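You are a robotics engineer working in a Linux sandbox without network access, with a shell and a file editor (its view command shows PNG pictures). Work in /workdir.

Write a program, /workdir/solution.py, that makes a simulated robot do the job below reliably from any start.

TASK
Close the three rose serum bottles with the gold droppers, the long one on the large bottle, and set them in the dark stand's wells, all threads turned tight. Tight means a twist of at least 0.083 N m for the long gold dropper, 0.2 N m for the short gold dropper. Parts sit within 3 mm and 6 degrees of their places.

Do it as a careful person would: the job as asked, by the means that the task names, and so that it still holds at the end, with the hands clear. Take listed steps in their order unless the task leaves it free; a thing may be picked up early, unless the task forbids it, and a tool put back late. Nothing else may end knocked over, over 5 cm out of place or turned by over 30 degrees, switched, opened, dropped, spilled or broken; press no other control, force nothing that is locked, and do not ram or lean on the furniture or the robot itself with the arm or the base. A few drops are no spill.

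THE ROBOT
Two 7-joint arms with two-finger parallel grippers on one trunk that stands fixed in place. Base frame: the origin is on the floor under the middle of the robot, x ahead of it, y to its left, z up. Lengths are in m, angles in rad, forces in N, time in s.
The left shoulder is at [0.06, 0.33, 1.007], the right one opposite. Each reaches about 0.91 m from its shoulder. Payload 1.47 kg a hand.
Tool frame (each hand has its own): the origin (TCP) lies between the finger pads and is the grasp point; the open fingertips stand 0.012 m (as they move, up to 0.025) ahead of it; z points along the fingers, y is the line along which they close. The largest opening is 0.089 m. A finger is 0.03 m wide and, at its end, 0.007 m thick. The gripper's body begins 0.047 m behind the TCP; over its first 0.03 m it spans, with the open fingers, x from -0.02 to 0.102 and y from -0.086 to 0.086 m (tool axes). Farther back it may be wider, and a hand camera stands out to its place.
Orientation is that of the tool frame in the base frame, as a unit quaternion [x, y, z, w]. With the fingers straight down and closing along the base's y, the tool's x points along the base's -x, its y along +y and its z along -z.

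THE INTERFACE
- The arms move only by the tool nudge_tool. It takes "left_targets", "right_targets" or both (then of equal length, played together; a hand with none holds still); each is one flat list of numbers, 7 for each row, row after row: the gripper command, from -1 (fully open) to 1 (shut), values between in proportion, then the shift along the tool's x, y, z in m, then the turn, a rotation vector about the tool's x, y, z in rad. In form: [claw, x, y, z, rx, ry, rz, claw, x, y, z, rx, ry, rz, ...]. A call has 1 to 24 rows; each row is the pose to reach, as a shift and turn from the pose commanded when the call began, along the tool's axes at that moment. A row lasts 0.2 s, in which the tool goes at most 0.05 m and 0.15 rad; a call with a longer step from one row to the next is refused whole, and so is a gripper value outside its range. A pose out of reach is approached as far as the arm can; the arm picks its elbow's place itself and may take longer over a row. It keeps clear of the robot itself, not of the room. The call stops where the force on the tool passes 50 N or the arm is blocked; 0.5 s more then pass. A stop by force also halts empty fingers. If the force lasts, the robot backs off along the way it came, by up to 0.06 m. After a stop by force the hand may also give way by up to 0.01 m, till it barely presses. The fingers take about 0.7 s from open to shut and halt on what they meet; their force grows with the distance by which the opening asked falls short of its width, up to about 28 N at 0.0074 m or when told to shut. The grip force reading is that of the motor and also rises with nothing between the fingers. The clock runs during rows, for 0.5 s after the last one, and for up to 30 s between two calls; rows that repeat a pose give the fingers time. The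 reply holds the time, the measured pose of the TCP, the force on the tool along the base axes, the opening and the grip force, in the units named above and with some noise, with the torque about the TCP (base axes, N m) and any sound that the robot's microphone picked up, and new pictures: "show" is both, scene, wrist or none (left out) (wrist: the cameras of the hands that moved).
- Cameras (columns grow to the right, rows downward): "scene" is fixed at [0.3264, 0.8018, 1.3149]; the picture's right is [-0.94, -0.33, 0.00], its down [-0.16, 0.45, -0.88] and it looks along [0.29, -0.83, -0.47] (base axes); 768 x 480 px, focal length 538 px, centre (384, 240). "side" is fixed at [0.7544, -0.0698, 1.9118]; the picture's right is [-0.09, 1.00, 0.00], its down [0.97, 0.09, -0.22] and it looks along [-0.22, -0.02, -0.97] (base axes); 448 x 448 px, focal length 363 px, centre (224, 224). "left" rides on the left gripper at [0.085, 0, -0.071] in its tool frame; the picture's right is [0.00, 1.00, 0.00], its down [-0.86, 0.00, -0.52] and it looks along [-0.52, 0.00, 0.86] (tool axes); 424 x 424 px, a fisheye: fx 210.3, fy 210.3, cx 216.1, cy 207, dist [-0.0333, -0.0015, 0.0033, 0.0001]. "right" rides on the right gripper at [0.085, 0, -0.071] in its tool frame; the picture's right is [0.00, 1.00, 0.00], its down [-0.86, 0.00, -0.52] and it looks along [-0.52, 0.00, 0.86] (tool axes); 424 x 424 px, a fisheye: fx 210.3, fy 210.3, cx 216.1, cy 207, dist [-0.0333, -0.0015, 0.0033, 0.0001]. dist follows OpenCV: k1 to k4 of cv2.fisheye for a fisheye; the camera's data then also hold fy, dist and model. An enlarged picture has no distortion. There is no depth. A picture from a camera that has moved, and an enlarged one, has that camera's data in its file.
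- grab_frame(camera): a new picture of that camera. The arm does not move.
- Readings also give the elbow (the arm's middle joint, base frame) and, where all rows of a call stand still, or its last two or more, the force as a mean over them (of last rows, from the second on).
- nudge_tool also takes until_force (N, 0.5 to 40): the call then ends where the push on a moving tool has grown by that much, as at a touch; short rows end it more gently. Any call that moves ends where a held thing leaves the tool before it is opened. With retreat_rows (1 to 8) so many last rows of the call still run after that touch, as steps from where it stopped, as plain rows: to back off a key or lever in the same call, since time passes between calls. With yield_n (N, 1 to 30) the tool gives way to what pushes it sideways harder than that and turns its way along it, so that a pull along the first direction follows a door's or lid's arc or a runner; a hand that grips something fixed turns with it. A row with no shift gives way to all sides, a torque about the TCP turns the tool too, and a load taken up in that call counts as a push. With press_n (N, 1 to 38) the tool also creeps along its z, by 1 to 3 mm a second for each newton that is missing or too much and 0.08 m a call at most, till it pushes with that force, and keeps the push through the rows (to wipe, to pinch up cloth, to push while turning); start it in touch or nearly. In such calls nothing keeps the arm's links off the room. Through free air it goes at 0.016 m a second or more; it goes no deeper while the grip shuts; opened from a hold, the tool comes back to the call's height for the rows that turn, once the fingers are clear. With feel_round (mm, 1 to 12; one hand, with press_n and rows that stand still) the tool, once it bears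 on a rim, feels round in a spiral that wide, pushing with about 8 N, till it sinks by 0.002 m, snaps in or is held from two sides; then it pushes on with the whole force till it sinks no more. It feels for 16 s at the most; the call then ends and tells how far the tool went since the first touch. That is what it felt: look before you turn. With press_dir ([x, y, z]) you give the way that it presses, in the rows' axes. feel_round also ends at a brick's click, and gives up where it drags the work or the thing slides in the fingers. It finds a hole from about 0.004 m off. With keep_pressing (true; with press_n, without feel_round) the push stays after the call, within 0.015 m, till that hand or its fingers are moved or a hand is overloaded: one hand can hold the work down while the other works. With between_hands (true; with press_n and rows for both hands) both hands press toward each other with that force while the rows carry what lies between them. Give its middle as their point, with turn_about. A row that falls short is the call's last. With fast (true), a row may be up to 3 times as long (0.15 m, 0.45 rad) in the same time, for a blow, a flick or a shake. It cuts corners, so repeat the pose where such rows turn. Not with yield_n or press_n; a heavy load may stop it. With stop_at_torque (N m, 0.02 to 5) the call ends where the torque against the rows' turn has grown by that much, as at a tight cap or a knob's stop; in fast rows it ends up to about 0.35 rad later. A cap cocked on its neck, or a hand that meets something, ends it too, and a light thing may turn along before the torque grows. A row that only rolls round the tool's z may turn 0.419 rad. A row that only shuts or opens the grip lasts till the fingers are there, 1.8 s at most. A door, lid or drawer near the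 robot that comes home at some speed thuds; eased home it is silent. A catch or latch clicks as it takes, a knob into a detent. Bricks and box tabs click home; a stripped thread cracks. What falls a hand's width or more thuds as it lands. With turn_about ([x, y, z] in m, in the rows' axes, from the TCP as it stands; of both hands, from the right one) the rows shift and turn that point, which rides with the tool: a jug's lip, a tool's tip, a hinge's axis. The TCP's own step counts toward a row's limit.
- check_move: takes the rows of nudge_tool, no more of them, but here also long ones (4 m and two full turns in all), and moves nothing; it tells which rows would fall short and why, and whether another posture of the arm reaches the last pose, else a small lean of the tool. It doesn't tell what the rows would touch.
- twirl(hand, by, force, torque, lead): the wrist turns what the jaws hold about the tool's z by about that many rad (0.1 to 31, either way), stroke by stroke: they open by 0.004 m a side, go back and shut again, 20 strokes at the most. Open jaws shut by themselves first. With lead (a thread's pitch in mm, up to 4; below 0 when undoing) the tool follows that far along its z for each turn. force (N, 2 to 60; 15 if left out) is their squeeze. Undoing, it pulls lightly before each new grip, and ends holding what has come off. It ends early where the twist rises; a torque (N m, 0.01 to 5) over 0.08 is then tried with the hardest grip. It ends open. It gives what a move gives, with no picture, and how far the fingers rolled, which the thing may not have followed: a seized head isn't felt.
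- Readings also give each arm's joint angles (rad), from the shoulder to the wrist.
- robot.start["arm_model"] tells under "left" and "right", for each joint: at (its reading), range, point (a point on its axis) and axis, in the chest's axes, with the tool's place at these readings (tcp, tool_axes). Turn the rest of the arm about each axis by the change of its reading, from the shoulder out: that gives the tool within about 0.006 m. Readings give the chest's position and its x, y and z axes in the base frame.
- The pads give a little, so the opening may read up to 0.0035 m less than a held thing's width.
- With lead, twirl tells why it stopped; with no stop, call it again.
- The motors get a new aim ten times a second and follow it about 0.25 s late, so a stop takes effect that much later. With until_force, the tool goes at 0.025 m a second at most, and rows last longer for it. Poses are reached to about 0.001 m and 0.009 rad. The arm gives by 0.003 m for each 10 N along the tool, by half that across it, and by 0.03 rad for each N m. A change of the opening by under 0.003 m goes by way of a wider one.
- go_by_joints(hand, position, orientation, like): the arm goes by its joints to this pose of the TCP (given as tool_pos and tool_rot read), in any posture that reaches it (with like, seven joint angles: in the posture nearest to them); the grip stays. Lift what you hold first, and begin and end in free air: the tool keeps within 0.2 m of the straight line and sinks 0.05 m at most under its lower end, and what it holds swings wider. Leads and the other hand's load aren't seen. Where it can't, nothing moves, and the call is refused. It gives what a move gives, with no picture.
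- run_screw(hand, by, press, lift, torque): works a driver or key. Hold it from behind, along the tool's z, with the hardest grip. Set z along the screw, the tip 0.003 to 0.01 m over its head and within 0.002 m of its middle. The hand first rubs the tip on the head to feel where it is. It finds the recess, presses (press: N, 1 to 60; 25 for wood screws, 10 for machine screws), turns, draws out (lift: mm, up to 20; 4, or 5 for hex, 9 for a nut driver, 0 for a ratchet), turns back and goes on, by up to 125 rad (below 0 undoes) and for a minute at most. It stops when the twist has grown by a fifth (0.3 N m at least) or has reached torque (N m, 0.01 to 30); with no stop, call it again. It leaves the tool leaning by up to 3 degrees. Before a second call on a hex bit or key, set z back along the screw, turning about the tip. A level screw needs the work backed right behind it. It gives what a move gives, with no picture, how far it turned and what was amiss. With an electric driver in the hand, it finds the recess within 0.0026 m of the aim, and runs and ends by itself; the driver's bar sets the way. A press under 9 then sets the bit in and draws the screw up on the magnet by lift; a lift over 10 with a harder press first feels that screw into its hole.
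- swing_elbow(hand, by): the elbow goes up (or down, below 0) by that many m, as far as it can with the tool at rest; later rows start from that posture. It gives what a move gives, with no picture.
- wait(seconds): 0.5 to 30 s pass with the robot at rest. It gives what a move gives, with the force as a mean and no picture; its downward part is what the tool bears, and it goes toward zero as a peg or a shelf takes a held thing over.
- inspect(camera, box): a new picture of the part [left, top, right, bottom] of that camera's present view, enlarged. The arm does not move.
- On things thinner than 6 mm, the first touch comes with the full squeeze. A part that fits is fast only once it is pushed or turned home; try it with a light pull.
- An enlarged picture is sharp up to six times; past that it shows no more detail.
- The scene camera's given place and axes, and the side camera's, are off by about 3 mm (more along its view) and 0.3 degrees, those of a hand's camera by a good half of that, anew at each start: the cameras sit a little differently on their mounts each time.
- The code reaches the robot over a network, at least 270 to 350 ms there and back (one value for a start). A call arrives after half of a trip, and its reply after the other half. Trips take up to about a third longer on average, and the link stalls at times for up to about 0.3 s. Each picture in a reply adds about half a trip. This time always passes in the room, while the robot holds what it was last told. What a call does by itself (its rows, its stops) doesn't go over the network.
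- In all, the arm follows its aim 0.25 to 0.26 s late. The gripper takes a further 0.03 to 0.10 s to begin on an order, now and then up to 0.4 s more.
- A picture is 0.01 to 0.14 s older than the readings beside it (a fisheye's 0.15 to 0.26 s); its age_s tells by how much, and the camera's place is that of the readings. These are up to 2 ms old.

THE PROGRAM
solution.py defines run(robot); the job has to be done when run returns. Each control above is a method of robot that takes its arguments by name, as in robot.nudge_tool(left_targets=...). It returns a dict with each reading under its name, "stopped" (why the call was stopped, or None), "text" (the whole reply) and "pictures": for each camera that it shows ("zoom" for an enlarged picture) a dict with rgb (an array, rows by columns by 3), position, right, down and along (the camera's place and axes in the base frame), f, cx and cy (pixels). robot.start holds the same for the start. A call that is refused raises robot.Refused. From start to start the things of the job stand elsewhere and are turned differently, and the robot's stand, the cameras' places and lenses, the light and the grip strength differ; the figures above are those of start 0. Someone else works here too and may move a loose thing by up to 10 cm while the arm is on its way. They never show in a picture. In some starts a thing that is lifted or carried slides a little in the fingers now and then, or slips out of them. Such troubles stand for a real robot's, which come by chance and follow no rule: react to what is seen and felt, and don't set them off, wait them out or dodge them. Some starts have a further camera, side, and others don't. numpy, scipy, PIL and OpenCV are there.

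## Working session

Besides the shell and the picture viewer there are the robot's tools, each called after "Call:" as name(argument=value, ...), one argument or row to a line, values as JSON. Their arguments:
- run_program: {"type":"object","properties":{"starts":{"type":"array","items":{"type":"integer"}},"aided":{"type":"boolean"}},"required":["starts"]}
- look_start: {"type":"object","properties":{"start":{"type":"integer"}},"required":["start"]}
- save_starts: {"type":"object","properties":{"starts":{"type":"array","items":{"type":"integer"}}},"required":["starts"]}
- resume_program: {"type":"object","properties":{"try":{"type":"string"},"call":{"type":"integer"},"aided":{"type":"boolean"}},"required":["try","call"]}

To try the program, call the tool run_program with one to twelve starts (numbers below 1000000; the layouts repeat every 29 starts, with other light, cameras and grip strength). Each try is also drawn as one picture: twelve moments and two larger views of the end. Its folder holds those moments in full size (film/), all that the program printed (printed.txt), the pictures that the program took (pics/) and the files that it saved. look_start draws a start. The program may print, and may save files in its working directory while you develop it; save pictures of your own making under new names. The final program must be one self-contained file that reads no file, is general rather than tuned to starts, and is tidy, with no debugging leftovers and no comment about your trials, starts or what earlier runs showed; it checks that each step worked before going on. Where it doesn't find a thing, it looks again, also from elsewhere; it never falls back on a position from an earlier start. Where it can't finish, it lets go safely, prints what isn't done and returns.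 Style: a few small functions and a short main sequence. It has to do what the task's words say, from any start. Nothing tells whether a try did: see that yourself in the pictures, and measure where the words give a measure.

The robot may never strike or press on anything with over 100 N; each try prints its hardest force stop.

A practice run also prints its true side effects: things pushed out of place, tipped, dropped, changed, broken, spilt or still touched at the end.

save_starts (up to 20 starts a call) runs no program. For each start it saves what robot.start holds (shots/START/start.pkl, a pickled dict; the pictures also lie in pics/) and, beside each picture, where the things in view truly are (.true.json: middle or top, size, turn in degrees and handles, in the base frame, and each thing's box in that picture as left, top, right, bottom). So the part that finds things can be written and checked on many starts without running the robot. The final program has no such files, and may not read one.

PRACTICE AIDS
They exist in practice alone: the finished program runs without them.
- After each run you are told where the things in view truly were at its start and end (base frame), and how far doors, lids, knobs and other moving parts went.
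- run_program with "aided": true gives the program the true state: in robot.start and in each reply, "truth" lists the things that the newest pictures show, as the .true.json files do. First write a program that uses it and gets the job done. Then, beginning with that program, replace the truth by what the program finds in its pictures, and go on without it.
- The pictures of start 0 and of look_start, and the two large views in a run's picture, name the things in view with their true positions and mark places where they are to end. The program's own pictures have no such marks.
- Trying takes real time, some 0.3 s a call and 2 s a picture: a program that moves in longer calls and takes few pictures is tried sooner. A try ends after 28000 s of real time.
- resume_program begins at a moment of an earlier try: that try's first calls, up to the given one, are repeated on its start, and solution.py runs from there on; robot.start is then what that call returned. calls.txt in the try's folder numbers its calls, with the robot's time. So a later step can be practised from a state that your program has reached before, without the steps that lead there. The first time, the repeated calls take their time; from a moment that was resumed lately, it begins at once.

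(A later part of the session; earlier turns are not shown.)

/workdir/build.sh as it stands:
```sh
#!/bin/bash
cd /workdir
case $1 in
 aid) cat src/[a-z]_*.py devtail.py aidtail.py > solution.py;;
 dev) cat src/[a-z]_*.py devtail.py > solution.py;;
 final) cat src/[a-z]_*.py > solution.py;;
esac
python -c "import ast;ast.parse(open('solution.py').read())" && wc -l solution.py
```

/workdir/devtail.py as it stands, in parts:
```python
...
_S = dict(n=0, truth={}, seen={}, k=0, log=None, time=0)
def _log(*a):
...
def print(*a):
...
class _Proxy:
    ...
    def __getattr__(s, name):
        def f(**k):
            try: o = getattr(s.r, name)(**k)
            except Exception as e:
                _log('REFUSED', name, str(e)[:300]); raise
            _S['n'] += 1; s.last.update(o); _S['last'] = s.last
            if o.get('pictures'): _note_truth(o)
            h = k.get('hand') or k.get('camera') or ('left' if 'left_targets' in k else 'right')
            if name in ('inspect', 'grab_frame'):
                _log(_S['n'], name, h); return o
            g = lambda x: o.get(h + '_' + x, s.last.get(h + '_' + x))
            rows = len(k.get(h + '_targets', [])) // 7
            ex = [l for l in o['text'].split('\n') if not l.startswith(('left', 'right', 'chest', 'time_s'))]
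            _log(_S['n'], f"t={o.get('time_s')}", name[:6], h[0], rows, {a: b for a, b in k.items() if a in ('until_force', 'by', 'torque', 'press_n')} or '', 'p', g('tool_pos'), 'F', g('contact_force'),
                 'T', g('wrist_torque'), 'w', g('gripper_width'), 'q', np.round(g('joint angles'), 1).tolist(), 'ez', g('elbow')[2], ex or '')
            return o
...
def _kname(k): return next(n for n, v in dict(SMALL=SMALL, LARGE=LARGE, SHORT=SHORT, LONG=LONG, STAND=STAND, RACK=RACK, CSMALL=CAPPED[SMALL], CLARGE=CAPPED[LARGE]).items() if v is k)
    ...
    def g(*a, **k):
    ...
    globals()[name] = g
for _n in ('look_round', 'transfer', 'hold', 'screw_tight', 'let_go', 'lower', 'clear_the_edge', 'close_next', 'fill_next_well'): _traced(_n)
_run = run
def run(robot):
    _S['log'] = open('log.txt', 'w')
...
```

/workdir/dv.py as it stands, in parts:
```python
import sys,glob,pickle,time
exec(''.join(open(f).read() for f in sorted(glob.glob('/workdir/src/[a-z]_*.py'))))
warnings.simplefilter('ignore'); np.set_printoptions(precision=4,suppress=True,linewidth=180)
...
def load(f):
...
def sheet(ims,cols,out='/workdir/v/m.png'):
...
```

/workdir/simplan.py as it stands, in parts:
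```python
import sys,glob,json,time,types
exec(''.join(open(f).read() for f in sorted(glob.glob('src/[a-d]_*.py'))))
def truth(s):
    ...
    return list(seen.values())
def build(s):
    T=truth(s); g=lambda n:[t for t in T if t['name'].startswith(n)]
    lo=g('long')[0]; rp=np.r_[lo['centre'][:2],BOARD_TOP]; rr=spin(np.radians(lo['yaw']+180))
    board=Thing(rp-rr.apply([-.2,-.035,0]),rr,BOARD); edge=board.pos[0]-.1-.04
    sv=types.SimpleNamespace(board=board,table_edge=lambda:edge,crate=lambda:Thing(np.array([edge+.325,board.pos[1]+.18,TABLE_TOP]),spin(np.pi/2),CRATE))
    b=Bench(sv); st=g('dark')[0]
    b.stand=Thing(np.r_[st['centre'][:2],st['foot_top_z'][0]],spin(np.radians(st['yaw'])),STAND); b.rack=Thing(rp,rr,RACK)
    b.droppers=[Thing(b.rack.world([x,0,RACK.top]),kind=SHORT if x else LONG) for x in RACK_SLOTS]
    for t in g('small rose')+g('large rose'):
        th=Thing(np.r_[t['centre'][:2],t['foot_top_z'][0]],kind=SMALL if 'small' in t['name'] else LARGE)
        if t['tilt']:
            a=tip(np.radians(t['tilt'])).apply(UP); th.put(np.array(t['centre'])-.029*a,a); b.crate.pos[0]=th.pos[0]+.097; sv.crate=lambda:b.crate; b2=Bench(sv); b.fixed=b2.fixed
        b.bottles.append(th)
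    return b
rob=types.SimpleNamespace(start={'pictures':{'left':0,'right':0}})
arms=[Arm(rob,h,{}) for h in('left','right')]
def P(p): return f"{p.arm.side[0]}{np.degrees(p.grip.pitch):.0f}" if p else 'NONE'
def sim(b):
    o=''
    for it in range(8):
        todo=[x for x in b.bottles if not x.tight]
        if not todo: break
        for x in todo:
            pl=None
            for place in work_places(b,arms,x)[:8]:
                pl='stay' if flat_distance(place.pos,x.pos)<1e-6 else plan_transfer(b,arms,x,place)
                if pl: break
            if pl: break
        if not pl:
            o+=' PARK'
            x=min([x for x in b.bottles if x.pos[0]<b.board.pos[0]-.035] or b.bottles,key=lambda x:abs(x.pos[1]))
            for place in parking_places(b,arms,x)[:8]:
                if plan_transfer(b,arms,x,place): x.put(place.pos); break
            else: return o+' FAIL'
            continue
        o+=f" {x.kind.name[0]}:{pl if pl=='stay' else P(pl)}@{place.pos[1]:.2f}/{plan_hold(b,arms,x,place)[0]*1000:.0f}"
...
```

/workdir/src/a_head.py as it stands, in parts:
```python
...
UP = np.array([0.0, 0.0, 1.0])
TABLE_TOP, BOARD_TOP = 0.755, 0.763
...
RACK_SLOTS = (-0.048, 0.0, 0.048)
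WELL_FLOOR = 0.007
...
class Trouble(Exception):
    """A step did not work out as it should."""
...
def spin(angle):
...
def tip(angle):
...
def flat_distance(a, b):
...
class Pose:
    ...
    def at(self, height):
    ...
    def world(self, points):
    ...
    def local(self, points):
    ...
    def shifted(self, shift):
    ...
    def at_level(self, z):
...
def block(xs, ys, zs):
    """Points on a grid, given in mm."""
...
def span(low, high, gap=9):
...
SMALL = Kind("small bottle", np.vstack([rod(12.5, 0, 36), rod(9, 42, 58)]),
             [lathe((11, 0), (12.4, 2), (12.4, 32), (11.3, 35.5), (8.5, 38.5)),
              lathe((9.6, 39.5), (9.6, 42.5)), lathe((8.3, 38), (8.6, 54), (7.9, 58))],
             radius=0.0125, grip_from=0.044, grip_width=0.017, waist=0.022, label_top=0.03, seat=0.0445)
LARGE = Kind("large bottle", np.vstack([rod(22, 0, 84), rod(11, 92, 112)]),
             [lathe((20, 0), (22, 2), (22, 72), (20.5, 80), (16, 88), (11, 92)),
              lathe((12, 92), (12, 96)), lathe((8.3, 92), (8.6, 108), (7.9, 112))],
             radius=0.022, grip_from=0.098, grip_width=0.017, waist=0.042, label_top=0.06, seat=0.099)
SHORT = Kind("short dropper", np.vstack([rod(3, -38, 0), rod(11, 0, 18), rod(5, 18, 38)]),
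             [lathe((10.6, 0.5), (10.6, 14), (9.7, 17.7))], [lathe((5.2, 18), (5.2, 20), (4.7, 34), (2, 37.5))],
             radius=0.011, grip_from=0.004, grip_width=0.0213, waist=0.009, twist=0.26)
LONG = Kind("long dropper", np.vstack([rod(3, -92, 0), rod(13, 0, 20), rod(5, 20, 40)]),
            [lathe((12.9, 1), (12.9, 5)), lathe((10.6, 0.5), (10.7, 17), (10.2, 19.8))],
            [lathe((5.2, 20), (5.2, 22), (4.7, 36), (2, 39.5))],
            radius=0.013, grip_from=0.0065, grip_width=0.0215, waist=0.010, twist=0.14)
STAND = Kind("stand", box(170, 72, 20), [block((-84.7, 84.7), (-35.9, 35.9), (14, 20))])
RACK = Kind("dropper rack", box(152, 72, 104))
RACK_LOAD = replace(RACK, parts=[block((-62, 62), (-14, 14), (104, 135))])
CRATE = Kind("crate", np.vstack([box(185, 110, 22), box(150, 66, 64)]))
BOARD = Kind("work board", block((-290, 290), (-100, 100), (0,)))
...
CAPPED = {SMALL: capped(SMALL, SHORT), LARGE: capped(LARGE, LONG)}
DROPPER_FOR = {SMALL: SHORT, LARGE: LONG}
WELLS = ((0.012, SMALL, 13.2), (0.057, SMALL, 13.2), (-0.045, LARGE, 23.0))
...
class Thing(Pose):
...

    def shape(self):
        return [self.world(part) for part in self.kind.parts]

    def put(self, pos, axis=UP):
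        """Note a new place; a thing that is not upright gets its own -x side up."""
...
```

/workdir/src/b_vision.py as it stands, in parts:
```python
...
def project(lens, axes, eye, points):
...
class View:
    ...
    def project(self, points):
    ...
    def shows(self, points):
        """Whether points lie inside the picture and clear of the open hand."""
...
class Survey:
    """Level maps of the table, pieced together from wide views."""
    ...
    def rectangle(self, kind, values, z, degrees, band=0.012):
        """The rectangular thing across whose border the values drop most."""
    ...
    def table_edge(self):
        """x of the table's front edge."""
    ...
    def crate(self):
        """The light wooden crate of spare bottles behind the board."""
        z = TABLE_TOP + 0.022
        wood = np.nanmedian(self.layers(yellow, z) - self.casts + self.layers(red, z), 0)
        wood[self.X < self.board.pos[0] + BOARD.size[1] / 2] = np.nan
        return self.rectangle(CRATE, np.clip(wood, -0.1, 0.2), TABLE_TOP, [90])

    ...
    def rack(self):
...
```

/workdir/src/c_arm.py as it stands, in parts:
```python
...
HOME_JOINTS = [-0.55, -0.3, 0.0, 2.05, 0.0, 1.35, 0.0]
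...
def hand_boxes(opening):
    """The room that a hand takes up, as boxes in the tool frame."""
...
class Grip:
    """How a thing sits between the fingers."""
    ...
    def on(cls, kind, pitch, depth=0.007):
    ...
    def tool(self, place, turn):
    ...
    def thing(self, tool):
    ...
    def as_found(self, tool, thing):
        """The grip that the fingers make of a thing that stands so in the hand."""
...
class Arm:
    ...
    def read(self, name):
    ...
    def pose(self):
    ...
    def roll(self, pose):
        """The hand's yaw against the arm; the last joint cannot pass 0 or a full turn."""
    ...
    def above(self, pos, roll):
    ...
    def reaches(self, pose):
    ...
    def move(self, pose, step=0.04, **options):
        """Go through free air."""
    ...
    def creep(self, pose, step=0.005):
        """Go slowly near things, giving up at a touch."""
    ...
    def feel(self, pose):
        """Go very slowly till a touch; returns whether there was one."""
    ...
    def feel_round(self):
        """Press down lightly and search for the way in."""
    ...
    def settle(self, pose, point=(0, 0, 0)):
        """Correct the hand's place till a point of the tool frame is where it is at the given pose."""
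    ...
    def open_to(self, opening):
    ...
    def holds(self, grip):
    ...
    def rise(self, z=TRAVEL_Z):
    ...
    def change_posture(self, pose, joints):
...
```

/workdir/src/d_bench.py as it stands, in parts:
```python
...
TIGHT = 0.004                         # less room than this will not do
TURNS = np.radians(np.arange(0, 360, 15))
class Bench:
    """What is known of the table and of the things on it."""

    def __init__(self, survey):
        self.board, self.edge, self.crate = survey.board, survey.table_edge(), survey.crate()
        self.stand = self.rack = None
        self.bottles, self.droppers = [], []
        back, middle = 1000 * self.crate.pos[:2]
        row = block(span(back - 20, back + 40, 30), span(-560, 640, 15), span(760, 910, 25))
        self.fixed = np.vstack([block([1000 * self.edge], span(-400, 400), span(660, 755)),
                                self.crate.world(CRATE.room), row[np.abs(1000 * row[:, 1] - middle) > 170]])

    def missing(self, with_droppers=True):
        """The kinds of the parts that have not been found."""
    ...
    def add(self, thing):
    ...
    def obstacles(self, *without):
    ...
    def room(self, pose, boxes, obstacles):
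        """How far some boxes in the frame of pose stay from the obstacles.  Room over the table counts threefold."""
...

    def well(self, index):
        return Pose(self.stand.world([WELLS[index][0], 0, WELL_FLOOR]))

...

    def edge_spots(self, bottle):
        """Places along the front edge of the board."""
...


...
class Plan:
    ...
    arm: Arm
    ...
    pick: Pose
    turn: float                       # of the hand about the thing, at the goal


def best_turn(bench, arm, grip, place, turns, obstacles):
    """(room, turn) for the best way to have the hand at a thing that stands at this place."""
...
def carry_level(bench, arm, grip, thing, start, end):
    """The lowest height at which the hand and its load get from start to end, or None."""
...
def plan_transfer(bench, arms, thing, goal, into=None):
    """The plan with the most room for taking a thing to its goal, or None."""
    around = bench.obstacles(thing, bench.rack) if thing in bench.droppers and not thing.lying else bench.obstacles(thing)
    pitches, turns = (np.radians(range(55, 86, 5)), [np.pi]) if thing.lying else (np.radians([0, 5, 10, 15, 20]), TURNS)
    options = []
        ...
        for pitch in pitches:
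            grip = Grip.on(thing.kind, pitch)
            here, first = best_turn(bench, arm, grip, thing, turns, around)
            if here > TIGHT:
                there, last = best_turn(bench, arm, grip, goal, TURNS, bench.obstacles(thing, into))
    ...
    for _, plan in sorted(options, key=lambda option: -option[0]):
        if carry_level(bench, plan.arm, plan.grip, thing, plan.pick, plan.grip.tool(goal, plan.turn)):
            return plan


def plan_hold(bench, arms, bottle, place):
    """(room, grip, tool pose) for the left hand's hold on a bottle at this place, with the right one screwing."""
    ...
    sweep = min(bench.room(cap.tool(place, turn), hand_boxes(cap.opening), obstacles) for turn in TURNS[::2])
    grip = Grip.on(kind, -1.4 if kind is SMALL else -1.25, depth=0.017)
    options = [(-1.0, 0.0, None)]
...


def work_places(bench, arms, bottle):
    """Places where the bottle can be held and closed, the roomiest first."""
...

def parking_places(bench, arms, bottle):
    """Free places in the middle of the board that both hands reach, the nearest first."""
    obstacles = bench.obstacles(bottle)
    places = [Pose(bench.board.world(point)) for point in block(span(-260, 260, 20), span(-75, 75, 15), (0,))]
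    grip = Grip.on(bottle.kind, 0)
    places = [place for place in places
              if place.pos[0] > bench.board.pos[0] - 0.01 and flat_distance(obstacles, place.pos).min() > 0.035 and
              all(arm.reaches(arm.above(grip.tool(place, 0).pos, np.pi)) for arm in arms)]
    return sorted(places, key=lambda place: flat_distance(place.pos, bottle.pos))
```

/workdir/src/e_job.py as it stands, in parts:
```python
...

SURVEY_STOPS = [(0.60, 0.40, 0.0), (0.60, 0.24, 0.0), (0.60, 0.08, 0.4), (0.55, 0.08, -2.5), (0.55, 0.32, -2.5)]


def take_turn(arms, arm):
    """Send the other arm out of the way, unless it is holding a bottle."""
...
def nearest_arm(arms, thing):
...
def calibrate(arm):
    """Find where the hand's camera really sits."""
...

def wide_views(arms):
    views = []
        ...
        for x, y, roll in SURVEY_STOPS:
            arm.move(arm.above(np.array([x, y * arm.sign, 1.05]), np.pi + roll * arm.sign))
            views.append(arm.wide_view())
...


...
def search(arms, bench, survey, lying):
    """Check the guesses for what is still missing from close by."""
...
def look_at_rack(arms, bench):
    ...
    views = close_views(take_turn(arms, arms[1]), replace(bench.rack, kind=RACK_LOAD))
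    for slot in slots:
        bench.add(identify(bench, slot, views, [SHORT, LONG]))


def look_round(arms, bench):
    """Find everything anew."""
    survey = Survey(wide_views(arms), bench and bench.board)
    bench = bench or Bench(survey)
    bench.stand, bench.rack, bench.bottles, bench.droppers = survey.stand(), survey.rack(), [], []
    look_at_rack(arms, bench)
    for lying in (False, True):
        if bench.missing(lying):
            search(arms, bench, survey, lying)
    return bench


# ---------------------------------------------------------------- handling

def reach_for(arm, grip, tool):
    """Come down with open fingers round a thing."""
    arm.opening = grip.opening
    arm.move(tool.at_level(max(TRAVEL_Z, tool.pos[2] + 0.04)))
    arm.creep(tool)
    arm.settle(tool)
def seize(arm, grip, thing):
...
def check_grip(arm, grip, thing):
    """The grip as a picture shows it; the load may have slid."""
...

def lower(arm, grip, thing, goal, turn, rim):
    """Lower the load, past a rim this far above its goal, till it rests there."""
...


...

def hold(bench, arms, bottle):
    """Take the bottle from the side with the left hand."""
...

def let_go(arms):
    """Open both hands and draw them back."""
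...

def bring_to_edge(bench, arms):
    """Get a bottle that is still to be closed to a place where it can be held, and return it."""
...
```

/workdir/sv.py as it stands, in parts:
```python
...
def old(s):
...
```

```bash
cd /workdir && python - <<'EOF'
p='src/e_job.py'; s=open(p).read()
def rep(a,b):
    global s
    assert s.count(a)==1,(s.count(a),a); s=s.replace(a,b)
def between(a,b,new):
    global s
    i=s.index(a); j=s.index(b,i) if b else len(s); s=s[:i]+new+s[j:]
rep('''def wide_views(arms):''','''def wide_views(arms, shift):''')
rep('''np.array([x, y * arm.sign, 1.05]), np.pi + roll''','''np.array([x, y * arm.sign, 1.05]) + shift, np.pi + roll''')
rep('''(0.55, 0.32, -2.5)]
''','''(0.55, 0.32, -2.5)]
SURVEY_SHIFTS = np.array([(0, 0, 0), (0.05, 0.05, -0.05), (-0.04, -0.06, -0.03)])
''')
between('def look_round(','# ---------------------------------------------------------------- handling','''def look_round(arms, bench):
    """Find everything anew; look again from elsewhere while something is missing."""
    tightened = [bottle for bottle in bench.bottles if bottle.tight]
    bench.bottles = []
    for shift in SURVEY_SHIFTS:
        survey = Survey(wide_views(arms, shift), bench.board)
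        bench.furnish(survey)
        look_at_rack(arms, bench)
        for lying in (False, True):
            if bench.missing(lying):
                search(arms, bench, survey, lying)
        if not bench.missing():
            break
    for bottle in bench.bottles:
        before, now = ([other for other in group if other.kind is bottle.kind] for group in (tightened, bench.bottles))
        bottle.tight = len(before) >= len(now) or any(flat_distance(other.pos, bottle.pos) < 0.01 for other in before)


''')
rep('''    for slot in slots:
''','''    bench.droppers = []
    for slot in slots:
''')
between('def lower(','def hold(','''def carry(arm, grip, thing, end, level, rim=0.0):
    """Take the load over to the tool pose end and lower it, past a rim that far above, till it rests."""
    arm.creep(arm.pose.at_level(level))
    arm.move(end.at_level(level), 0.025)
    check_grip(arm, grip, thing)
    for height in sorted({thing.kind.bottom, 0.0}):
        over = end.shifted((rim + 0.004 - height) * UP)
        arm.creep(over)
        arm.settle(over, over.local(grip.thing(over).at(height)))
    touched = arm.feel(arm.pose.shifted(-(rim + 0.011) * UP))
    if rim and arm.pose.pos[2] > end.pos[2] + 0.004:
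        arm.feel_round()
    if not touched or arm.pose.pos[2] > end.pos[2] + 0.004:
        raise Trouble(f"the {thing.kind.name} did not go home")


def transfer(bench, arms, choice, thing, goal, rim=0.0, into=None):
    """Take a thing to its goal with one of the arms of the choice; if that fails, put it back."""
    plan = plan_transfer(bench, choice, thing, goal, into)
    if plan:
        arm = take_turn(arms, plan.arm)
        measure(bench, arm, thing, arm.roll(plan.pick))
        plan = plan_transfer(bench, [arm], thing, goal, into)
    if not plan:
        raise Trouble(f"there is no room to move the {thing.kind.name}")
    reach_for(arm, plan.grip, plan.pick)
    seize(arm, plan.grip, thing)
    start, grip = arm.pose, plan.grip.as_found(arm.pose, thing)
    try:
        carry(arm, grip, thing, grip.tool(goal, plan.turn), plan.level, rim)
    except Trouble:
        if arm.holds(grip):
            carry(arm, grip, thing, start, plan.level)
        raise
    thing.put(grip.thing(arm.pose).pos)
    arm.open_to(grip.opening)
    arm.rise()
    return arm


''')
between('def bring_to_edge(',None,'''def move_bottle(bench, arms, bottle, places, rim=0.0):
    """Take a bottle to the first of the places that it can be brought to; returns whether there was one."""
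    for place in places:
        if not bottle.lying and flat_distance(place.pos, bottle.pos) < 1e-6:
            return True
        if plan_transfer(bench, arms, bottle, place):
            measure(bench, transfer(bench, arms, arms, bottle, place, rim), bottle)
            return True
    return False


def park_one(bench, arms, bottles):
    """Make way by taking one of the bottles to the middle of the board."""
    if not any(move_bottle(bench, arms, bottle, parking_places(bench, arms, bottle)[:12]) for bottle in bottles):
        raise Trouble("there is no room to go on")


def close_bottle(bench, arms, bottle):
    right = arms[1]
    hold(bench, arms, bottle)
    measure(bench, right, bottle)
    if bottle.kind in CAPPED:
        dropper = bench.dropper_for(bottle)
        transfer(bench, arms, [right], dropper, Pose(bottle.at(bottle.kind.top - 0.008)), 0.008, bottle)
        bench.droppers.remove(dropper)
        bottle.kind = CAPPED[bottle.kind]
    screw_tight(bench, right, bottle)
    let_go(arms)


def close_bottles(bench, arms):
    for _ in range(7):
        waiting = [bottle for bottle in bench.bottles if not bottle.tight and (bottle.kind not in CAPPED or bench.dropper_for(bottle))]
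        for bottle in sorted(waiting, key=lambda bottle: bottle.kind.radius):
            if move_bottle(bench, arms, bottle, work_places(bench, arms, bottle)[:6]):
                close_bottle(bench, arms, bottle)
                break
        else:
            if not waiting:
                return
            in_front = [bottle for bottle in bench.bottles if bottle.pos[0] < bench.board.pos[0] - 0.02]
            park_one(bench, arms, sorted(in_front, key=lambda bottle: abs(bottle.pos[1] - 0.05)))


def fill_wells(bench, arms):
    for _ in range(6):
        measure(bench, nearest_arm(arms, bench.stand), bench.stand)
        loose = [bottle for bottle in bench.bottles if bottle.tight and not bench.in_stand(bottle)]
        if not loose:
            return
        pairs = [(bottle, well) for kind, well in bench.empty_wells() for bottle in loose if bottle.bare is kind]
        if not any(move_bottle(bench, arms, bottle, [well], STAND.top - WELL_FLOOR) for bottle, well in pairs):
            park_one(bench, arms, loose)


def check_result(bench, arms):
    for bottle in bench.bottles:
        measure(bench, nearest_arm(arms, bottle), bottle)
    if bench.unfinished():
        raise Trouble("some of the work is left")


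def run(robot):
    warnings.simplefilter("ignore", RuntimeWarning)
    readings, bench = dict(robot.start), Bench()
    arms = [Arm(robot, side, readings) for side in ("left", "right")]
    for arm in arms:
        arm.change_posture(arm.home, HOME_JOINTS)
    for arm in arms:
        calibrate(take_turn(arms, arm))
    for _ in range(3):
        try:
            look_round(arms, bench)
            close_bottles(bench, arms)
            fill_wells(bench, arms)
            check_result(bench, arms)
            return
        except (Trouble, robot.Refused) as trouble:
            print("Trouble:", trouble)
        finally:
            let_go(arms)
    print("Not done:", "; ".join(bench.unfinished()))
''')
open(p,'w').write(s)

p='src/d_bench.py'; s=open(p).read()
between('    def __init__(self, survey):','        back, middle','''    def __init__(self):
        self.board = self.edge = self.crate = self.stand = self.rack = self.fixed = None
        self.bottles, self.droppers = [], []

    def furnish(self, survey):
        """Take the places of the large things from a survey."""
        if not self.board:
            self.board, self.edge, self.crate = survey.board, survey.table_edge(), survey.crate()
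        self.stand, self.rack = survey.stand(), survey.rack()
''')
between('    def well(self, index):','    def edge_spots','''    def dropper_for(self, bottle):
        return next((dropper for dropper in self.droppers if dropper.kind is DROPPER_FOR[bottle.bare]), None)

    def wells(self):
        return [(kind, Pose(self.stand.world([x, 0, WELL_FLOOR]))) for x, kind, _ in WELLS]

    def in_stand(self, bottle):
        return any(bottle.sits_in(*well) for well in self.wells())

    def empty_wells(self):
        return [well for well in self.wells() if not any(bottle.sits_in(*well) for bottle in self.bottles)]

    def unfinished(self):
        return ([f"a {kind.name} was not found" for kind in self.missing()] +
                [f"a {bottle.kind.name} is not closed tight" for bottle in self.bottles if not bottle.tight] +
                [f"a {bottle.kind.name} is not in its well" for bottle in self.bottles if not self.in_stand(bottle)])

''')
rep('''about the thing, at the goal
''','''about the thing, at the goal
    level: float = None               # height of the hand on the way
''')
rep('''        if carry_level(bench, plan.arm, plan.grip, thing, plan.pick, plan.grip.tool(goal, plan.turn)):
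''','''        plan.level = carry_level(bench, plan.arm, plan.grip, thing, plan.pick, plan.grip.tool(goal, plan.turn))
        if plan.level:
''')
rep('''if place.pos[0] > bench.board.pos[0] - 0.01 and flat''','''if place.pos[0] > bench.board.pos[0] - 0.01 and flat_distance(place.pos, bottle.pos) > 0.04 and
              flat''')
open(p,'w').write(s)

p='src/a_head.py'; s=open(p).read()
rep('''    def shape(self):
''','''    def sits_in(self, kind, well):
        return self.bare is kind and not self.lying and np.linalg.norm(self.pos - well.pos) < 0.004

    def shape(self):
''')
open(p,'w').write(s)

p='devtail.py'; s=open(p).read()
rep("('look_round', 'transfer', 'hold', 'screw_tight', 'let_go', 'lower', 'clear_the_edge', 'close_next', 'fill_next_well')","('look_round', 'transfer', 'hold', 'screw_tight', 'let_go', 'carry', 'park_one', 'close_bottle', 'fill_wells', 'check_result', 'search')")
rep("_run = run\n",'''_lr = look_round
def look_round(arms, bench):
    _lr(arms, bench)
    _log('   BENCH board', bench.board.pos, 'edge %.3f' % bench.edge, 'crate', bench.crate.pos, 'rack', bench.rack.pos, 'stand', bench.stand.pos, 'missing', [k.name for k in bench.missing()])
    for t in bench.bottles + bench.droppers: _log('   FOUND', _kname(t.kind), t.pos, 'tilt %.0f' % np.degrees(t.tilt), t.tight)
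_run = run
''')
rep("""                _log(_S['n'], name, h); return o""","""                _log(_S['n'], name, h, 'T', [(t['name'][:7], t['centre'], t['tilt']) for t in _S.get('now', [])]); return o""")
open(p,'w').write(s)
EOF
python - <<'EOF'
s=open('/workdir/simplan.py').read()
s=s.replace("[a-d]_*.py","[a-z]_*.py")
i=s.index('def build(s):')
s=s[:i]+'''def build(s):
    T=truth(s); g=lambda n:[t for t in T if t['name'].startswith(n)]
    lo=g('long')[0]; rp=np.r_[lo['centre'][:2],BOARD_TOP]; rr=spin(np.radians(lo['yaw']+180))
    board=Thing(rp-rr.apply([-.2,-.035,0]),rr,BOARD); edge=board.pos[0]-.1-.04
    st=g('dark')[0]; crate=Thing(np.array([edge+.325,board.pos[1]+.18,TABLE_TOP]),spin(np.pi/2),CRATE); b=Bench()
    for t in g('small rose')+g('large rose'):
        th=Thing(np.r_[t['centre'][:2],t['foot_top_z'][0]],kind=SMALL if 'small' in t['name'] else LARGE)
        if t['tilt']:
            a=tip(np.radians(t['tilt'])).apply(UP); th.put(np.array(t['centre'])-.029*a,a); crate.pos[0]=th.pos[0]+.087
        b.bottles.append(th)
    b.furnish(types.SimpleNamespace(board=board,table_edge=lambda:edge,crate=lambda:crate,rack=lambda:Thing(rp,rr,RACK),
        stand=lambda:Thing(np.r_[st['centre'][:2],st['foot_top_z'][0]],spin(np.radians(st['yaw'])),STAND)))
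    b.droppers=[Thing(b.rack.world([x,0,RACK.top]),kind=SHORT if x else LONG) for x in RACK_SLOTS]
    return b
rob=types.SimpleNamespace(start={'pictures':{'left':0,'right':0}})
arms=[Arm(rob,h,{}) for h in('left','right')]
O=[]
def transfer(bench,arms,choice,thing,goal,rim=0,into=None):
    p=plan_transfer(bench,choice,thing,goal,into)
    if not p: raise Trouble('noplan '+thing.kind.name)
    O.append(f"{thing.kind.name[:2]}:{p.arm.side[0]}{np.degrees(p.grip.pitch):.0f}"+('' if into else 'W' if rim else f"@{goal.pos[1]:.2f}")); thing.put(goal.pos); return p.arm
measure=let_go=nearest_arm=lambda *a:None
def hold(b,arms,x): O.append(f"H{plan_hold(b,arms,x,x)[0]*1000:.0f}")
def screw_tight(b,a,x): x.tight=True
_p=park_one
def park_one(*a): O.append('PARK'); _p(*a)
def sim(b):
    O.clear()
    try: close_bottles(b,arms); fill_wells(b,arms)
    except Trouble as e: O.append(f'TROUBLE {e}')
    return ' '.join(O+b.unfinished())
if __name__=='__main__':
    for s in map(int,sys.argv[1:]):
        t=time.time(); print(s,sim(build(s)),f'{time.time()-t:.0f}s',flush=True)
'''
open('/workdir/simplan.py','w').write(s)
EOF
(python simplan.py 7 8 2 19 > /tmp/a.txt 2>&1 &  python simplan.py 11 23 21 15 > /tmp/b.txt 2>&1; wait); cat /tmp/a.txt /tmp/b.txt
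```

```text
7 sm:l0@0.06 H12 sh:r0 sm:l0@0.15 H12 sh:r0 PARK sm:l0@0.08 la:l0@0.08 H12 lo:r0 sm:l0W sm:l0W la:l0W 29s
8 sm:r0@0.01 H12 sh:r0 la:l0@-0.07 H12 lo:r5 PARK sm:l0@0.02 PARK TROUBLE there is no room to go on a small bottle is not closed tight a small bottle is not in its well a small bottle is not in its well a large bottle is not in its well 22s
2 sm:l0@0.07 H12 sh:r0 la:l15@-0.17 H12 lo:r0 PARK sm:l5@0.01 sm:l0@0.11 H12 sh:r5 sm:r5W sm:l5W la:r10W 32s
19 H12 sh:r0 sm:l0@-0.01 H12 sh:r0 la:l0@-0.09 H12 lo:r0 sm:r0W sm:r0W la:r0W 32s
11 sm:l0@0.12 H12 sh:r0 la:l0@0.02 H12 lo:r0 PARK sm:l0@0.11 PARK la:l0@0.03 PARK sm:l0@0.17 sm:l0@0.13 H10 sh:r0 sm:l0W sm:r0W la:l0W 41s
23 sm:l0@0.07 H12 sh:r0 la:l0@-0.01 H12 lo:r0 PARK sm:l0@0.03 PARK la:r0@-0.01 PARK TROUBLE there is no room to go on a small bottle is not closed tight a small bottle is not in its well a small bottle is not in its well a large bottle is not in its well 42s
21 sm:l0@0.11 H12 sh:r5 sm:l0@-0.01 H12 sh:r0 PARK sm:l5@-0.00 PARK TROUBLE there is no room to go on a large bottle is not closed tight a small bottle is not in its well a small bottle is not in its well a large bottle is not in its well 15s
15 sm:l0@0.12 H12 sh:r5 sm:l15@-0.11 H12 sh:r0 la:r15@-0.19 H12 lo:r0 sm:r5W sm:r10W la:r0W 22s
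```

```bash
cd /workdir && cat > t.py <<'EOF'
from sv import *
ims=[]
for n in (23,8):
    d=old(n); s=Survey(d['views']); b=Bench(); b.furnish(s)
    t=[t for t in d['truth'] if t.get('tilt') and 'rose' in t['name']][0]; print(t, b.crate.pos)
    c=np.array(t['centre'])
    vs=sorted(d['views'],key=lambda v:np.linalg.norm(v.eye-c))[:3]
    for v in vs:
        p=v.project(c).astype(int); im=v.lens['rgb'][:,:,::-1].copy()
        im=cv2.resize(im,None,fx=4,fy=4,interpolation=cv2.INTER_CUBIC)
        for q in v.project(b.crate.world(block((-92.5,92.5),span(-55,55),(22,)))): cv2.circle(im,tuple((q*4+2).astype(int).tolist()),1,(0,255,0),-1)
        for q in v.project(b.crate.world(block(span(-92.5,92.5),(-55,55),(22,)))): cv2.circle(im,tuple((q*4+2).astype(int).tolist()),1,(0,255,0),-1)
        im=np.pad(im,((200,200),(200,200),(0,0))); ims.append(im[p[1]*4:p[1]*4+400,p[0]*4:p[0]*4+400])
sheet(ims,3)
EOF
python t.py
```

```text
{'name': 'small rose serum bottle', 'centre': [0.694, 0.283, 0.779], 'size': [0.025, 0.025, 0.058], 'yaw': 127.0, 'tilt': 59, 'foot_top_z': [0.749, 0.808]} [0.75  0.248 0.755]
{'name': 'small rose serum bottle', 'centre': [0.785, 0.222, 0.776], 'size': [0.025, 0.025, 0.058], 'yaw': -83.0, 'tilt': 67, 'foot_top_z': [0.751, 0.802]} [0.848 0.302 0.755]
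```

View /workdir/v/m.png

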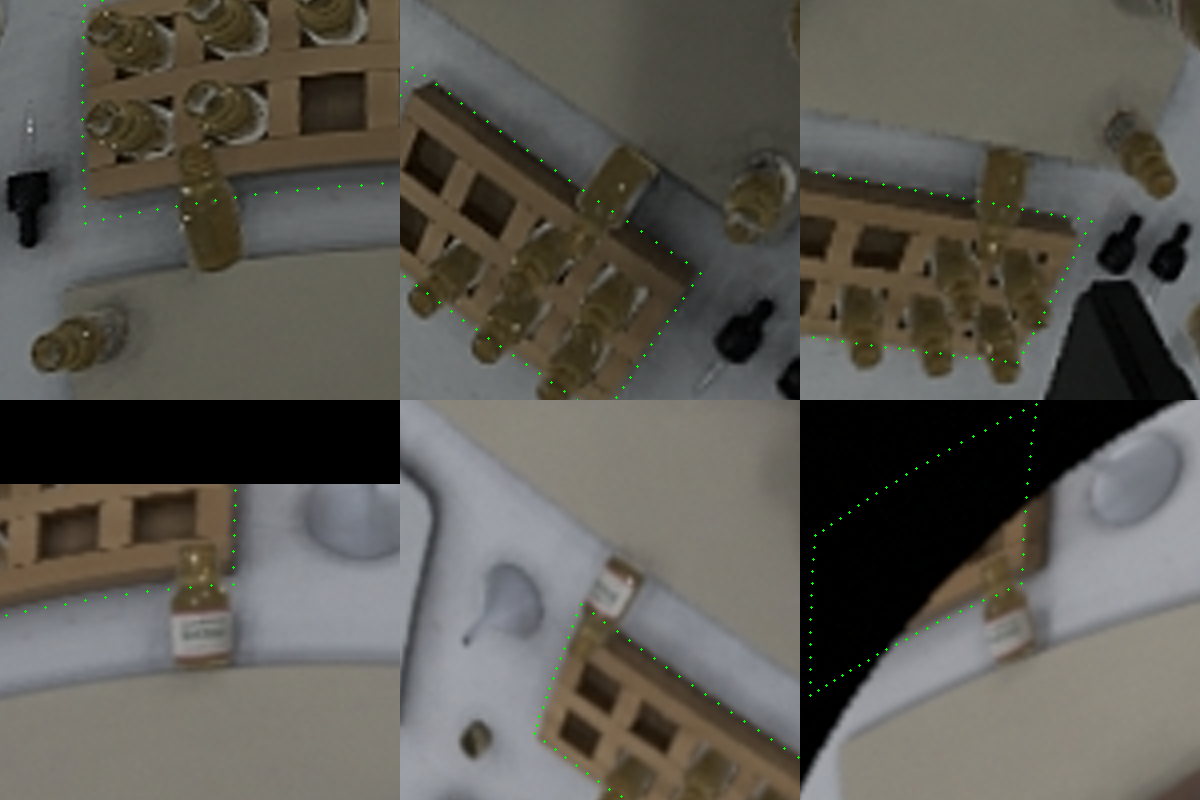

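```bash
cd /workdir && cat > t.py <<'EOF'
from sv import *
ims=[]
for r in ('009_start1','009_start4'):
    d=load(glob.glob(f'runs/{r}/*wide.pkl')[0]); s=Survey(d['views']); c=s.crate(); print(c.pos,s.board.pos,s.table_edge())
    if r[-1]=='1': print(sorted({(t['name'],tuple(t.get('size',[]))) for t in d['truth']}))
    for z in (.767,.772,.777):
        X,Y=np.meshgrid(np.arange(-.08,.08,.0005),np.arange(-.11,.11,.0005),indexing='ij'); P=np.dstack([X+c.pos[0],Y+c.pos[1],np.full_like(X,z)])
        L=[]
        for v in d['views']:
            m=v.shows(P); px=v.project(P).astype(np.float32); im=cv2.remap(v.rgb,px,None,cv2.INTER_CUBIC); im=im/np.percentile(v.rgb,90)*200; im[~m]=np.nan
            if np.linalg.norm(v.eye[:2]-c.pos[:2])<.3: L.append(im)
        im=np.clip(np.nan_to_num(np.nanmean(L,0)),0,255).astype(np.uint8)[:,:,::-1].copy()
        cv2.rectangle(im,(220-185,160-110),(220+185,160+110),(0,255,0),1); ims.append(im)
sheet(ims,3)
EOF
python t.py
```

```text
[0.806 0.202 0.755] [0.616 0.06  0.763] 0.48000000000000015
[('dark wooden stand', (0.17, 0.072, 0.02)), ('large rose serum bottle', (0.044, 0.044, 0.112)), ('long gold dropper', (0.024, 0.024, 0.112)), ('pipette holder', (0.152, 0.072, 0.104)), ('short gold dropper', (0.021, 0.021, 0.056)), ('small rose serum bottle', (0.025, 0.025, 0.058))]
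[0.758 0.2   0.755] [ 0.568 -0.018  0.763] 0.4300000000000001
```

View /workdir/v/m.png

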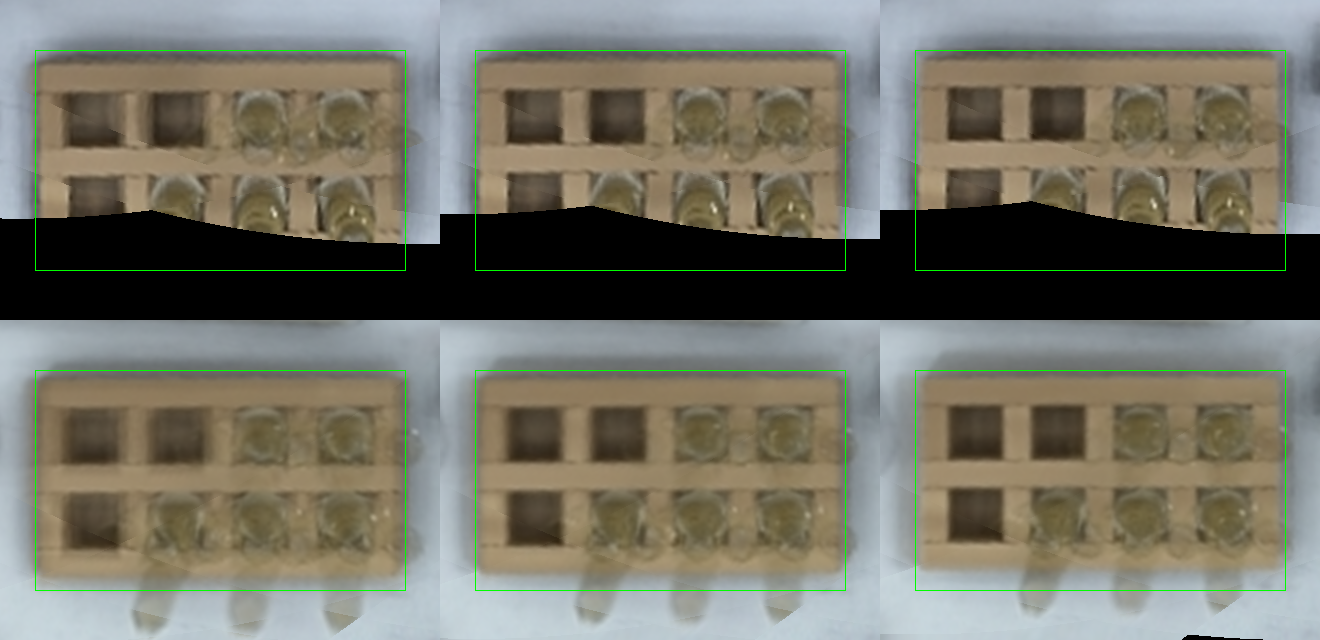

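```bash
cd /workdir && sed -i 's/CRATE = Kind("crate", np.vstack(\[box(185, 110, 22), box(150, 66, 64)\]))/CRATE = Kind("crate", np.vstack([box(180, 96, 22), box(150, 66, 62)]))/' src/a_head.py && sed -i 's/TABLE_TOP, \[90\])/TABLE_TOP, range(84, 97, 2))/' src/b_vision.py && cat > t.py <<'EOF'
from sv import *
import types
rob=types.SimpleNamespace(start={'pictures':{'left':0,'right':0}})
arms=[Arm(rob,h,{}) for h in('left','right')]
for n in (23,8):
    d=old(n); s=Survey(d['views']); b=Bench(); b.furnish(s)
    t=[t for t in d['truth'] if t.get('tilt') and 'rose' in t['name']][0]; print(t['centre'], b.crate.pos, b.crate.rot.as_rotvec(degrees=True))
    th=Thing(np.zeros(3),kind=SMALL); a=tip(np.radians(t['tilt'])).apply(UP); th.put(np.array(t['centre'])-.029*a,a); b.add(th)
    ob=b.obstacles(th); goal=Pose(b.board.pos+[-.08,0,0]); 
    for waist in (.022,.019):
      for depth in (.007,.004):
        o=''
        for pitch in range(35,90,10):
            g=Grip.on(replace(SMALL,waist=waist),np.radians(pitch),depth); tool=g.tool(th,np.pi)
            o+=f" {pitch}:{b.room(tool,hand_boxes(g.opening),ob)*1000:.1f}{'' if arms[0].reaches(tool) else 'X'}/{best_turn(b,arms[0],g,goal,TURNS,b.fixed)[0]*1000:.1f}"
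        print(waist,depth,o)
EOF
python t.py
```

```text
[0.694, 0.283, 0.779] [0.75  0.248 0.755] [ 0.  0. 90.]
0.022 0.007  35:-3.3X/12.0 45:-1.0/12.0 55:-1.0/12.0 65:-0.9/12.0 75:-1.0/12.0 85:-1.0/7.4
0.022 0.004  35:-2.9X/12.0 45:-1.0/12.0 55:-1.0/12.0 65:-0.9/12.0 75:-0.8/12.0 85:1.6/10.7
0.019 0.007  35:-2.9X/12.0 45:-0.7/12.0 55:0.3/9.6 65:1.8/8.5 75:1.8/8.8 85:1.3/7.5
0.019 0.004  35:-2.9X/12.0 45:-0.2/12.0 55:1.3/12.0 65:1.8/12.0 75:1.8/11.1 85:1.3/10.5
[0.785, 0.222, 0.776] [0.84  0.298 0.755] [ 0.  0. 88.]
0.022 0.007  35:-5.1X/12.0 45:-4.8X/12.0 55:-2.2X/12.0 65:-0.2X/12.0 75:-1.8/12.0 85:-2.8/12.0
0.022 0.004  35:-5.1X/12.0 45:-4.8X/12.0 55:-0.8X/12.0 65:-2.8X/12.0 75:-3.0/12.0 85:-2.8/12.0
0.019 0.007  35:-4.8X/12.0 45:-4.8X/12.0 55:-3.0X/9.6 65:-1.5X/8.5 75:-0.1/8.8 85:0.2/10.2
0.019 0.004  35:-5.1X/12.0 45:-4.8X/12.0 55:-0.9X/12.0 65:-0.8X/12.0 75:-0.1/11.1 85:0.2/11.0
```

```bash
cd /workdir && cat > t.py <<'EOF'
from simplan import *
np.set_printoptions(precision=3,suppress=True)
b=build(21); print(sim(b)); print(b.board.pos,b.stand.pos,[(x.kind.name,x.pos) for x in b.bottles])
x=b.bottles[-1]
W=work_places(b,arms,x); print([w.pos[1].round(2) for w in W])
for w in W[:6]:
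    for arm in arms:
        print(w.pos,arm.side,[(np.round(best_turn(b,arm,Grip.on(x.kind,p),x,TURNS,b.obstacles(x))[0]*1000),np.round(1000*best_turn(b,arm,Grip.on(x.kind,p),w,TURNS,b.obstacles(x))[0])) for p in np.radians([0,10,20,25,30])])
for y in b.bottles[:2]: print(y.pos,[p.pos for p in parking_places(b,arms,y)])
EOF
python t.py | sed 's/np.float64//g'
```

```text
sm:l0@0.11 H12 sh:r5 sm:l0@-0.01 H12 sh:r0 PARK sm:l5@-0.00 PARK TROUBLE there is no room to go on a large bottle is not closed tight a small bottle is not in its well a small bottle is not in its well a large bottle is not in its well
[ 0.675 -0.061  0.763] [ 0.592 -0.22   0.763] [('small bottle', array([ 0.675, -0.001,  0.763])), ('small bottle', array([ 0.596, -0.011,  0.763])), ('large bottle', array([0.738, 0.064, 0.763]))]
[]
[ 0.675 -0.001  0.763] []
[ 0.596 -0.011  0.763] []
```

```bash
cd /workdir && cat > ed.py <<'EOF'
class F:
    def __init__(s,p): s.p=p if '/' in p or p.endswith('.py') else __import__('glob').glob(f'/workdir/src/{p}_*.py')[0]; s.s=open(s.p).read()
    def rep(s,a,b):
        assert s.s.count(a)==1,(s.s.count(a),a); s.s=s.s.replace(a,b); open(s.p,'w').write(s.s); return s
    def between(s,a,b,new):
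        i=s.s.index(a); j=s.s.index(b,i) if b else len(s.s); s.s=s.s[:i]+new+s.s[j:]; open(s.p,'w').write(s.s); return s
EOF
python - <<'EOF'
from ed import F
F('d').between('def parking_places',None,'''def parking_places(bench, arms, bottle):
    """Free places in the back half of the board; first those that both hands reach, then the nearest."""
    obstacles, grip = bench.obstacles(bottle), Grip.on(bottle.kind, 0)
    rated = []
    for pos in bench.board.world(block(span(-260, 260, 20), span(-75, 75, 15), (0,))):
        hands = sum(arm.reaches(arm.above(grip.tool(Pose(pos), 0).pos, np.pi)) for arm in arms)
        way = flat_distance(pos, bottle.pos)
        if hands and way > 0.04 and pos[0] > bench.board.pos[0] - 0.01 and flat_distance(obstacles, pos).min() > 0.04:
            rated.append((way - hands, Pose(pos)))
    return [place for _, place in sorted(rated, key=lambda pair: pair[0])]
''').rep('''            grip = Grip.on(thing.kind, pitch)
            here, first = best_turn(bench, arm, grip, thing, turns, around)
            if here > TIGHT:''','''            grip = Grip.on(thing.kind, pitch, 0.005 if thing.lying else 0.007)
            here, first = best_turn(bench, arm, grip, thing, turns, around)
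            if here > (-0.002 if thing.lying else TIGHT):''').rep('range(55, 86, 5)','range(55, 91, 5)')
F('a').rep('waist=0.022','waist=0.0195')
F('d').rep("grip = Grip.on(kind, -1.4 if kind is SMALL else -1.25, depth=0.017)","grip = Grip.on(replace(kind, waist=kind.waist + 0.0025), -1.4 if kind is SMALL else -1.25, depth=0.017)")
F('a').rep('waist=0.042','waist=0.0395')
F('simplan.py').rep('+.087','+.058')
EOF
(python simplan.py 8 21 > /tmp/a.txt 2>&1 &  python simplan.py 23 11 > /tmp/b.txt 2>&1; wait); cat /tmp/a.txt /tmp/b.txt
```

```text
8 sm:r0@0.01 H12 sh:r0 la:l0@-0.07 H12 lo:r5 PARK sm:l0@0.02 sm:l90@0.06 H11 sh:r5 sm:l0W sm:l0W la:l0W 35s
21 sm:l0@0.11 H12 sh:r5 sm:l0@-0.01 H12 sh:r0 PARK sm:l5@-0.00 PARK sm:r0@-0.06 la:l15@0.01 H12 lo:r0 sm:r5W sm:r0W la:r0W 27s
23 sm:l0@0.07 H12 sh:r0 la:l0@-0.01 H12 lo:r0 PARK sm:l0@0.01 PARK la:l0@-0.01 PARK TROUBLE there is no room to go on a small bottle is not closed tight a small bottle is not in its well a small bottle is not in its well a large bottle is not in its well 37s
11 sm:l0@0.12 H12 sh:r0 la:l0@0.02 H12 lo:r0 PARK sm:l0@0.11 PARK la:l0@0.03 PARK sm:l0@0.17 sm:l0@0.13 H10 sh:r0 sm:l0W sm:r0W la:l0W 40s
```

```bash
cd /workdir && cat > t.py <<'EOF'
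from simplan import *
np.set_printoptions(precision=3,suppress=True)
b=build(23); x=[t for t in b.bottles if t.lying][0]; arm=arms[0]; print(x.pos,b.crate.pos)
w=work_places(b,arms,x)[0]; print(w.pos)
for p in range(55,91,5):
    g=Grip.on(x.kind,np.radians(p),.005); h=best_turn(b,arm,g,x,[np.pi],b.obstacles(x)); t=best_turn(b,arm,g,w,TURNS,b.obstacles(x))
    s,e=g.tool(x,np.pi),g.tool(w,t[1])
    print(p,np.round(h,4),np.round(t,4),arm.roll(s),arm.roll(e),carry_level(b,arm,g,x,s,e))
EOF
python t.py
```

```text
[0.669 0.283 0.764] [0.727 0.252 0.755]
[0.49  0.041 0.763]
55 [-0.007  3.142] [0.012 2.618] 3.216383823584098 3.212496112430461 0.8559472142355647
60 [-0.007  3.142] [0.012 2.618] 3.2165904338833258 3.212628054334504 0.855992632560506
65 [-0.006  3.142] [0.012 2.618] 3.216797869414947 3.21274183586902 0.8558867102668464
70 [-0.004  3.142] [0.012 2.618] 3.21700454258887 3.212836410723171 0.8556302534871982
75 [-0.004  3.142] [0.012 2.618] 3.2172088455774728 3.2129109022431726 0.8552252140125078
80 [-0.004  3.142] [0.011 2.618] 3.2174091632771793 3.2129646154743927 0.8546746744377467
85 [-0.004  3.142] [0.005 2.618] 3.217603887135959 3.212997046864949 0.853982824701504
90 [-0.004  3.142] [-0.002  2.618] 3.217791429716222 3.2130078913832842 0.8531549301980226
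```

```bash
cd /workdir && sed -i 's/+.058/+.082/' simplan.py && ./build.sh dev && (nohup sh -c 'for i in $(seq 1 400); do free -m | sed -n 2p; sleep 10; done' > /tmp/mem.txt 2>&1 &)
```

```text
1246 solution.py
```

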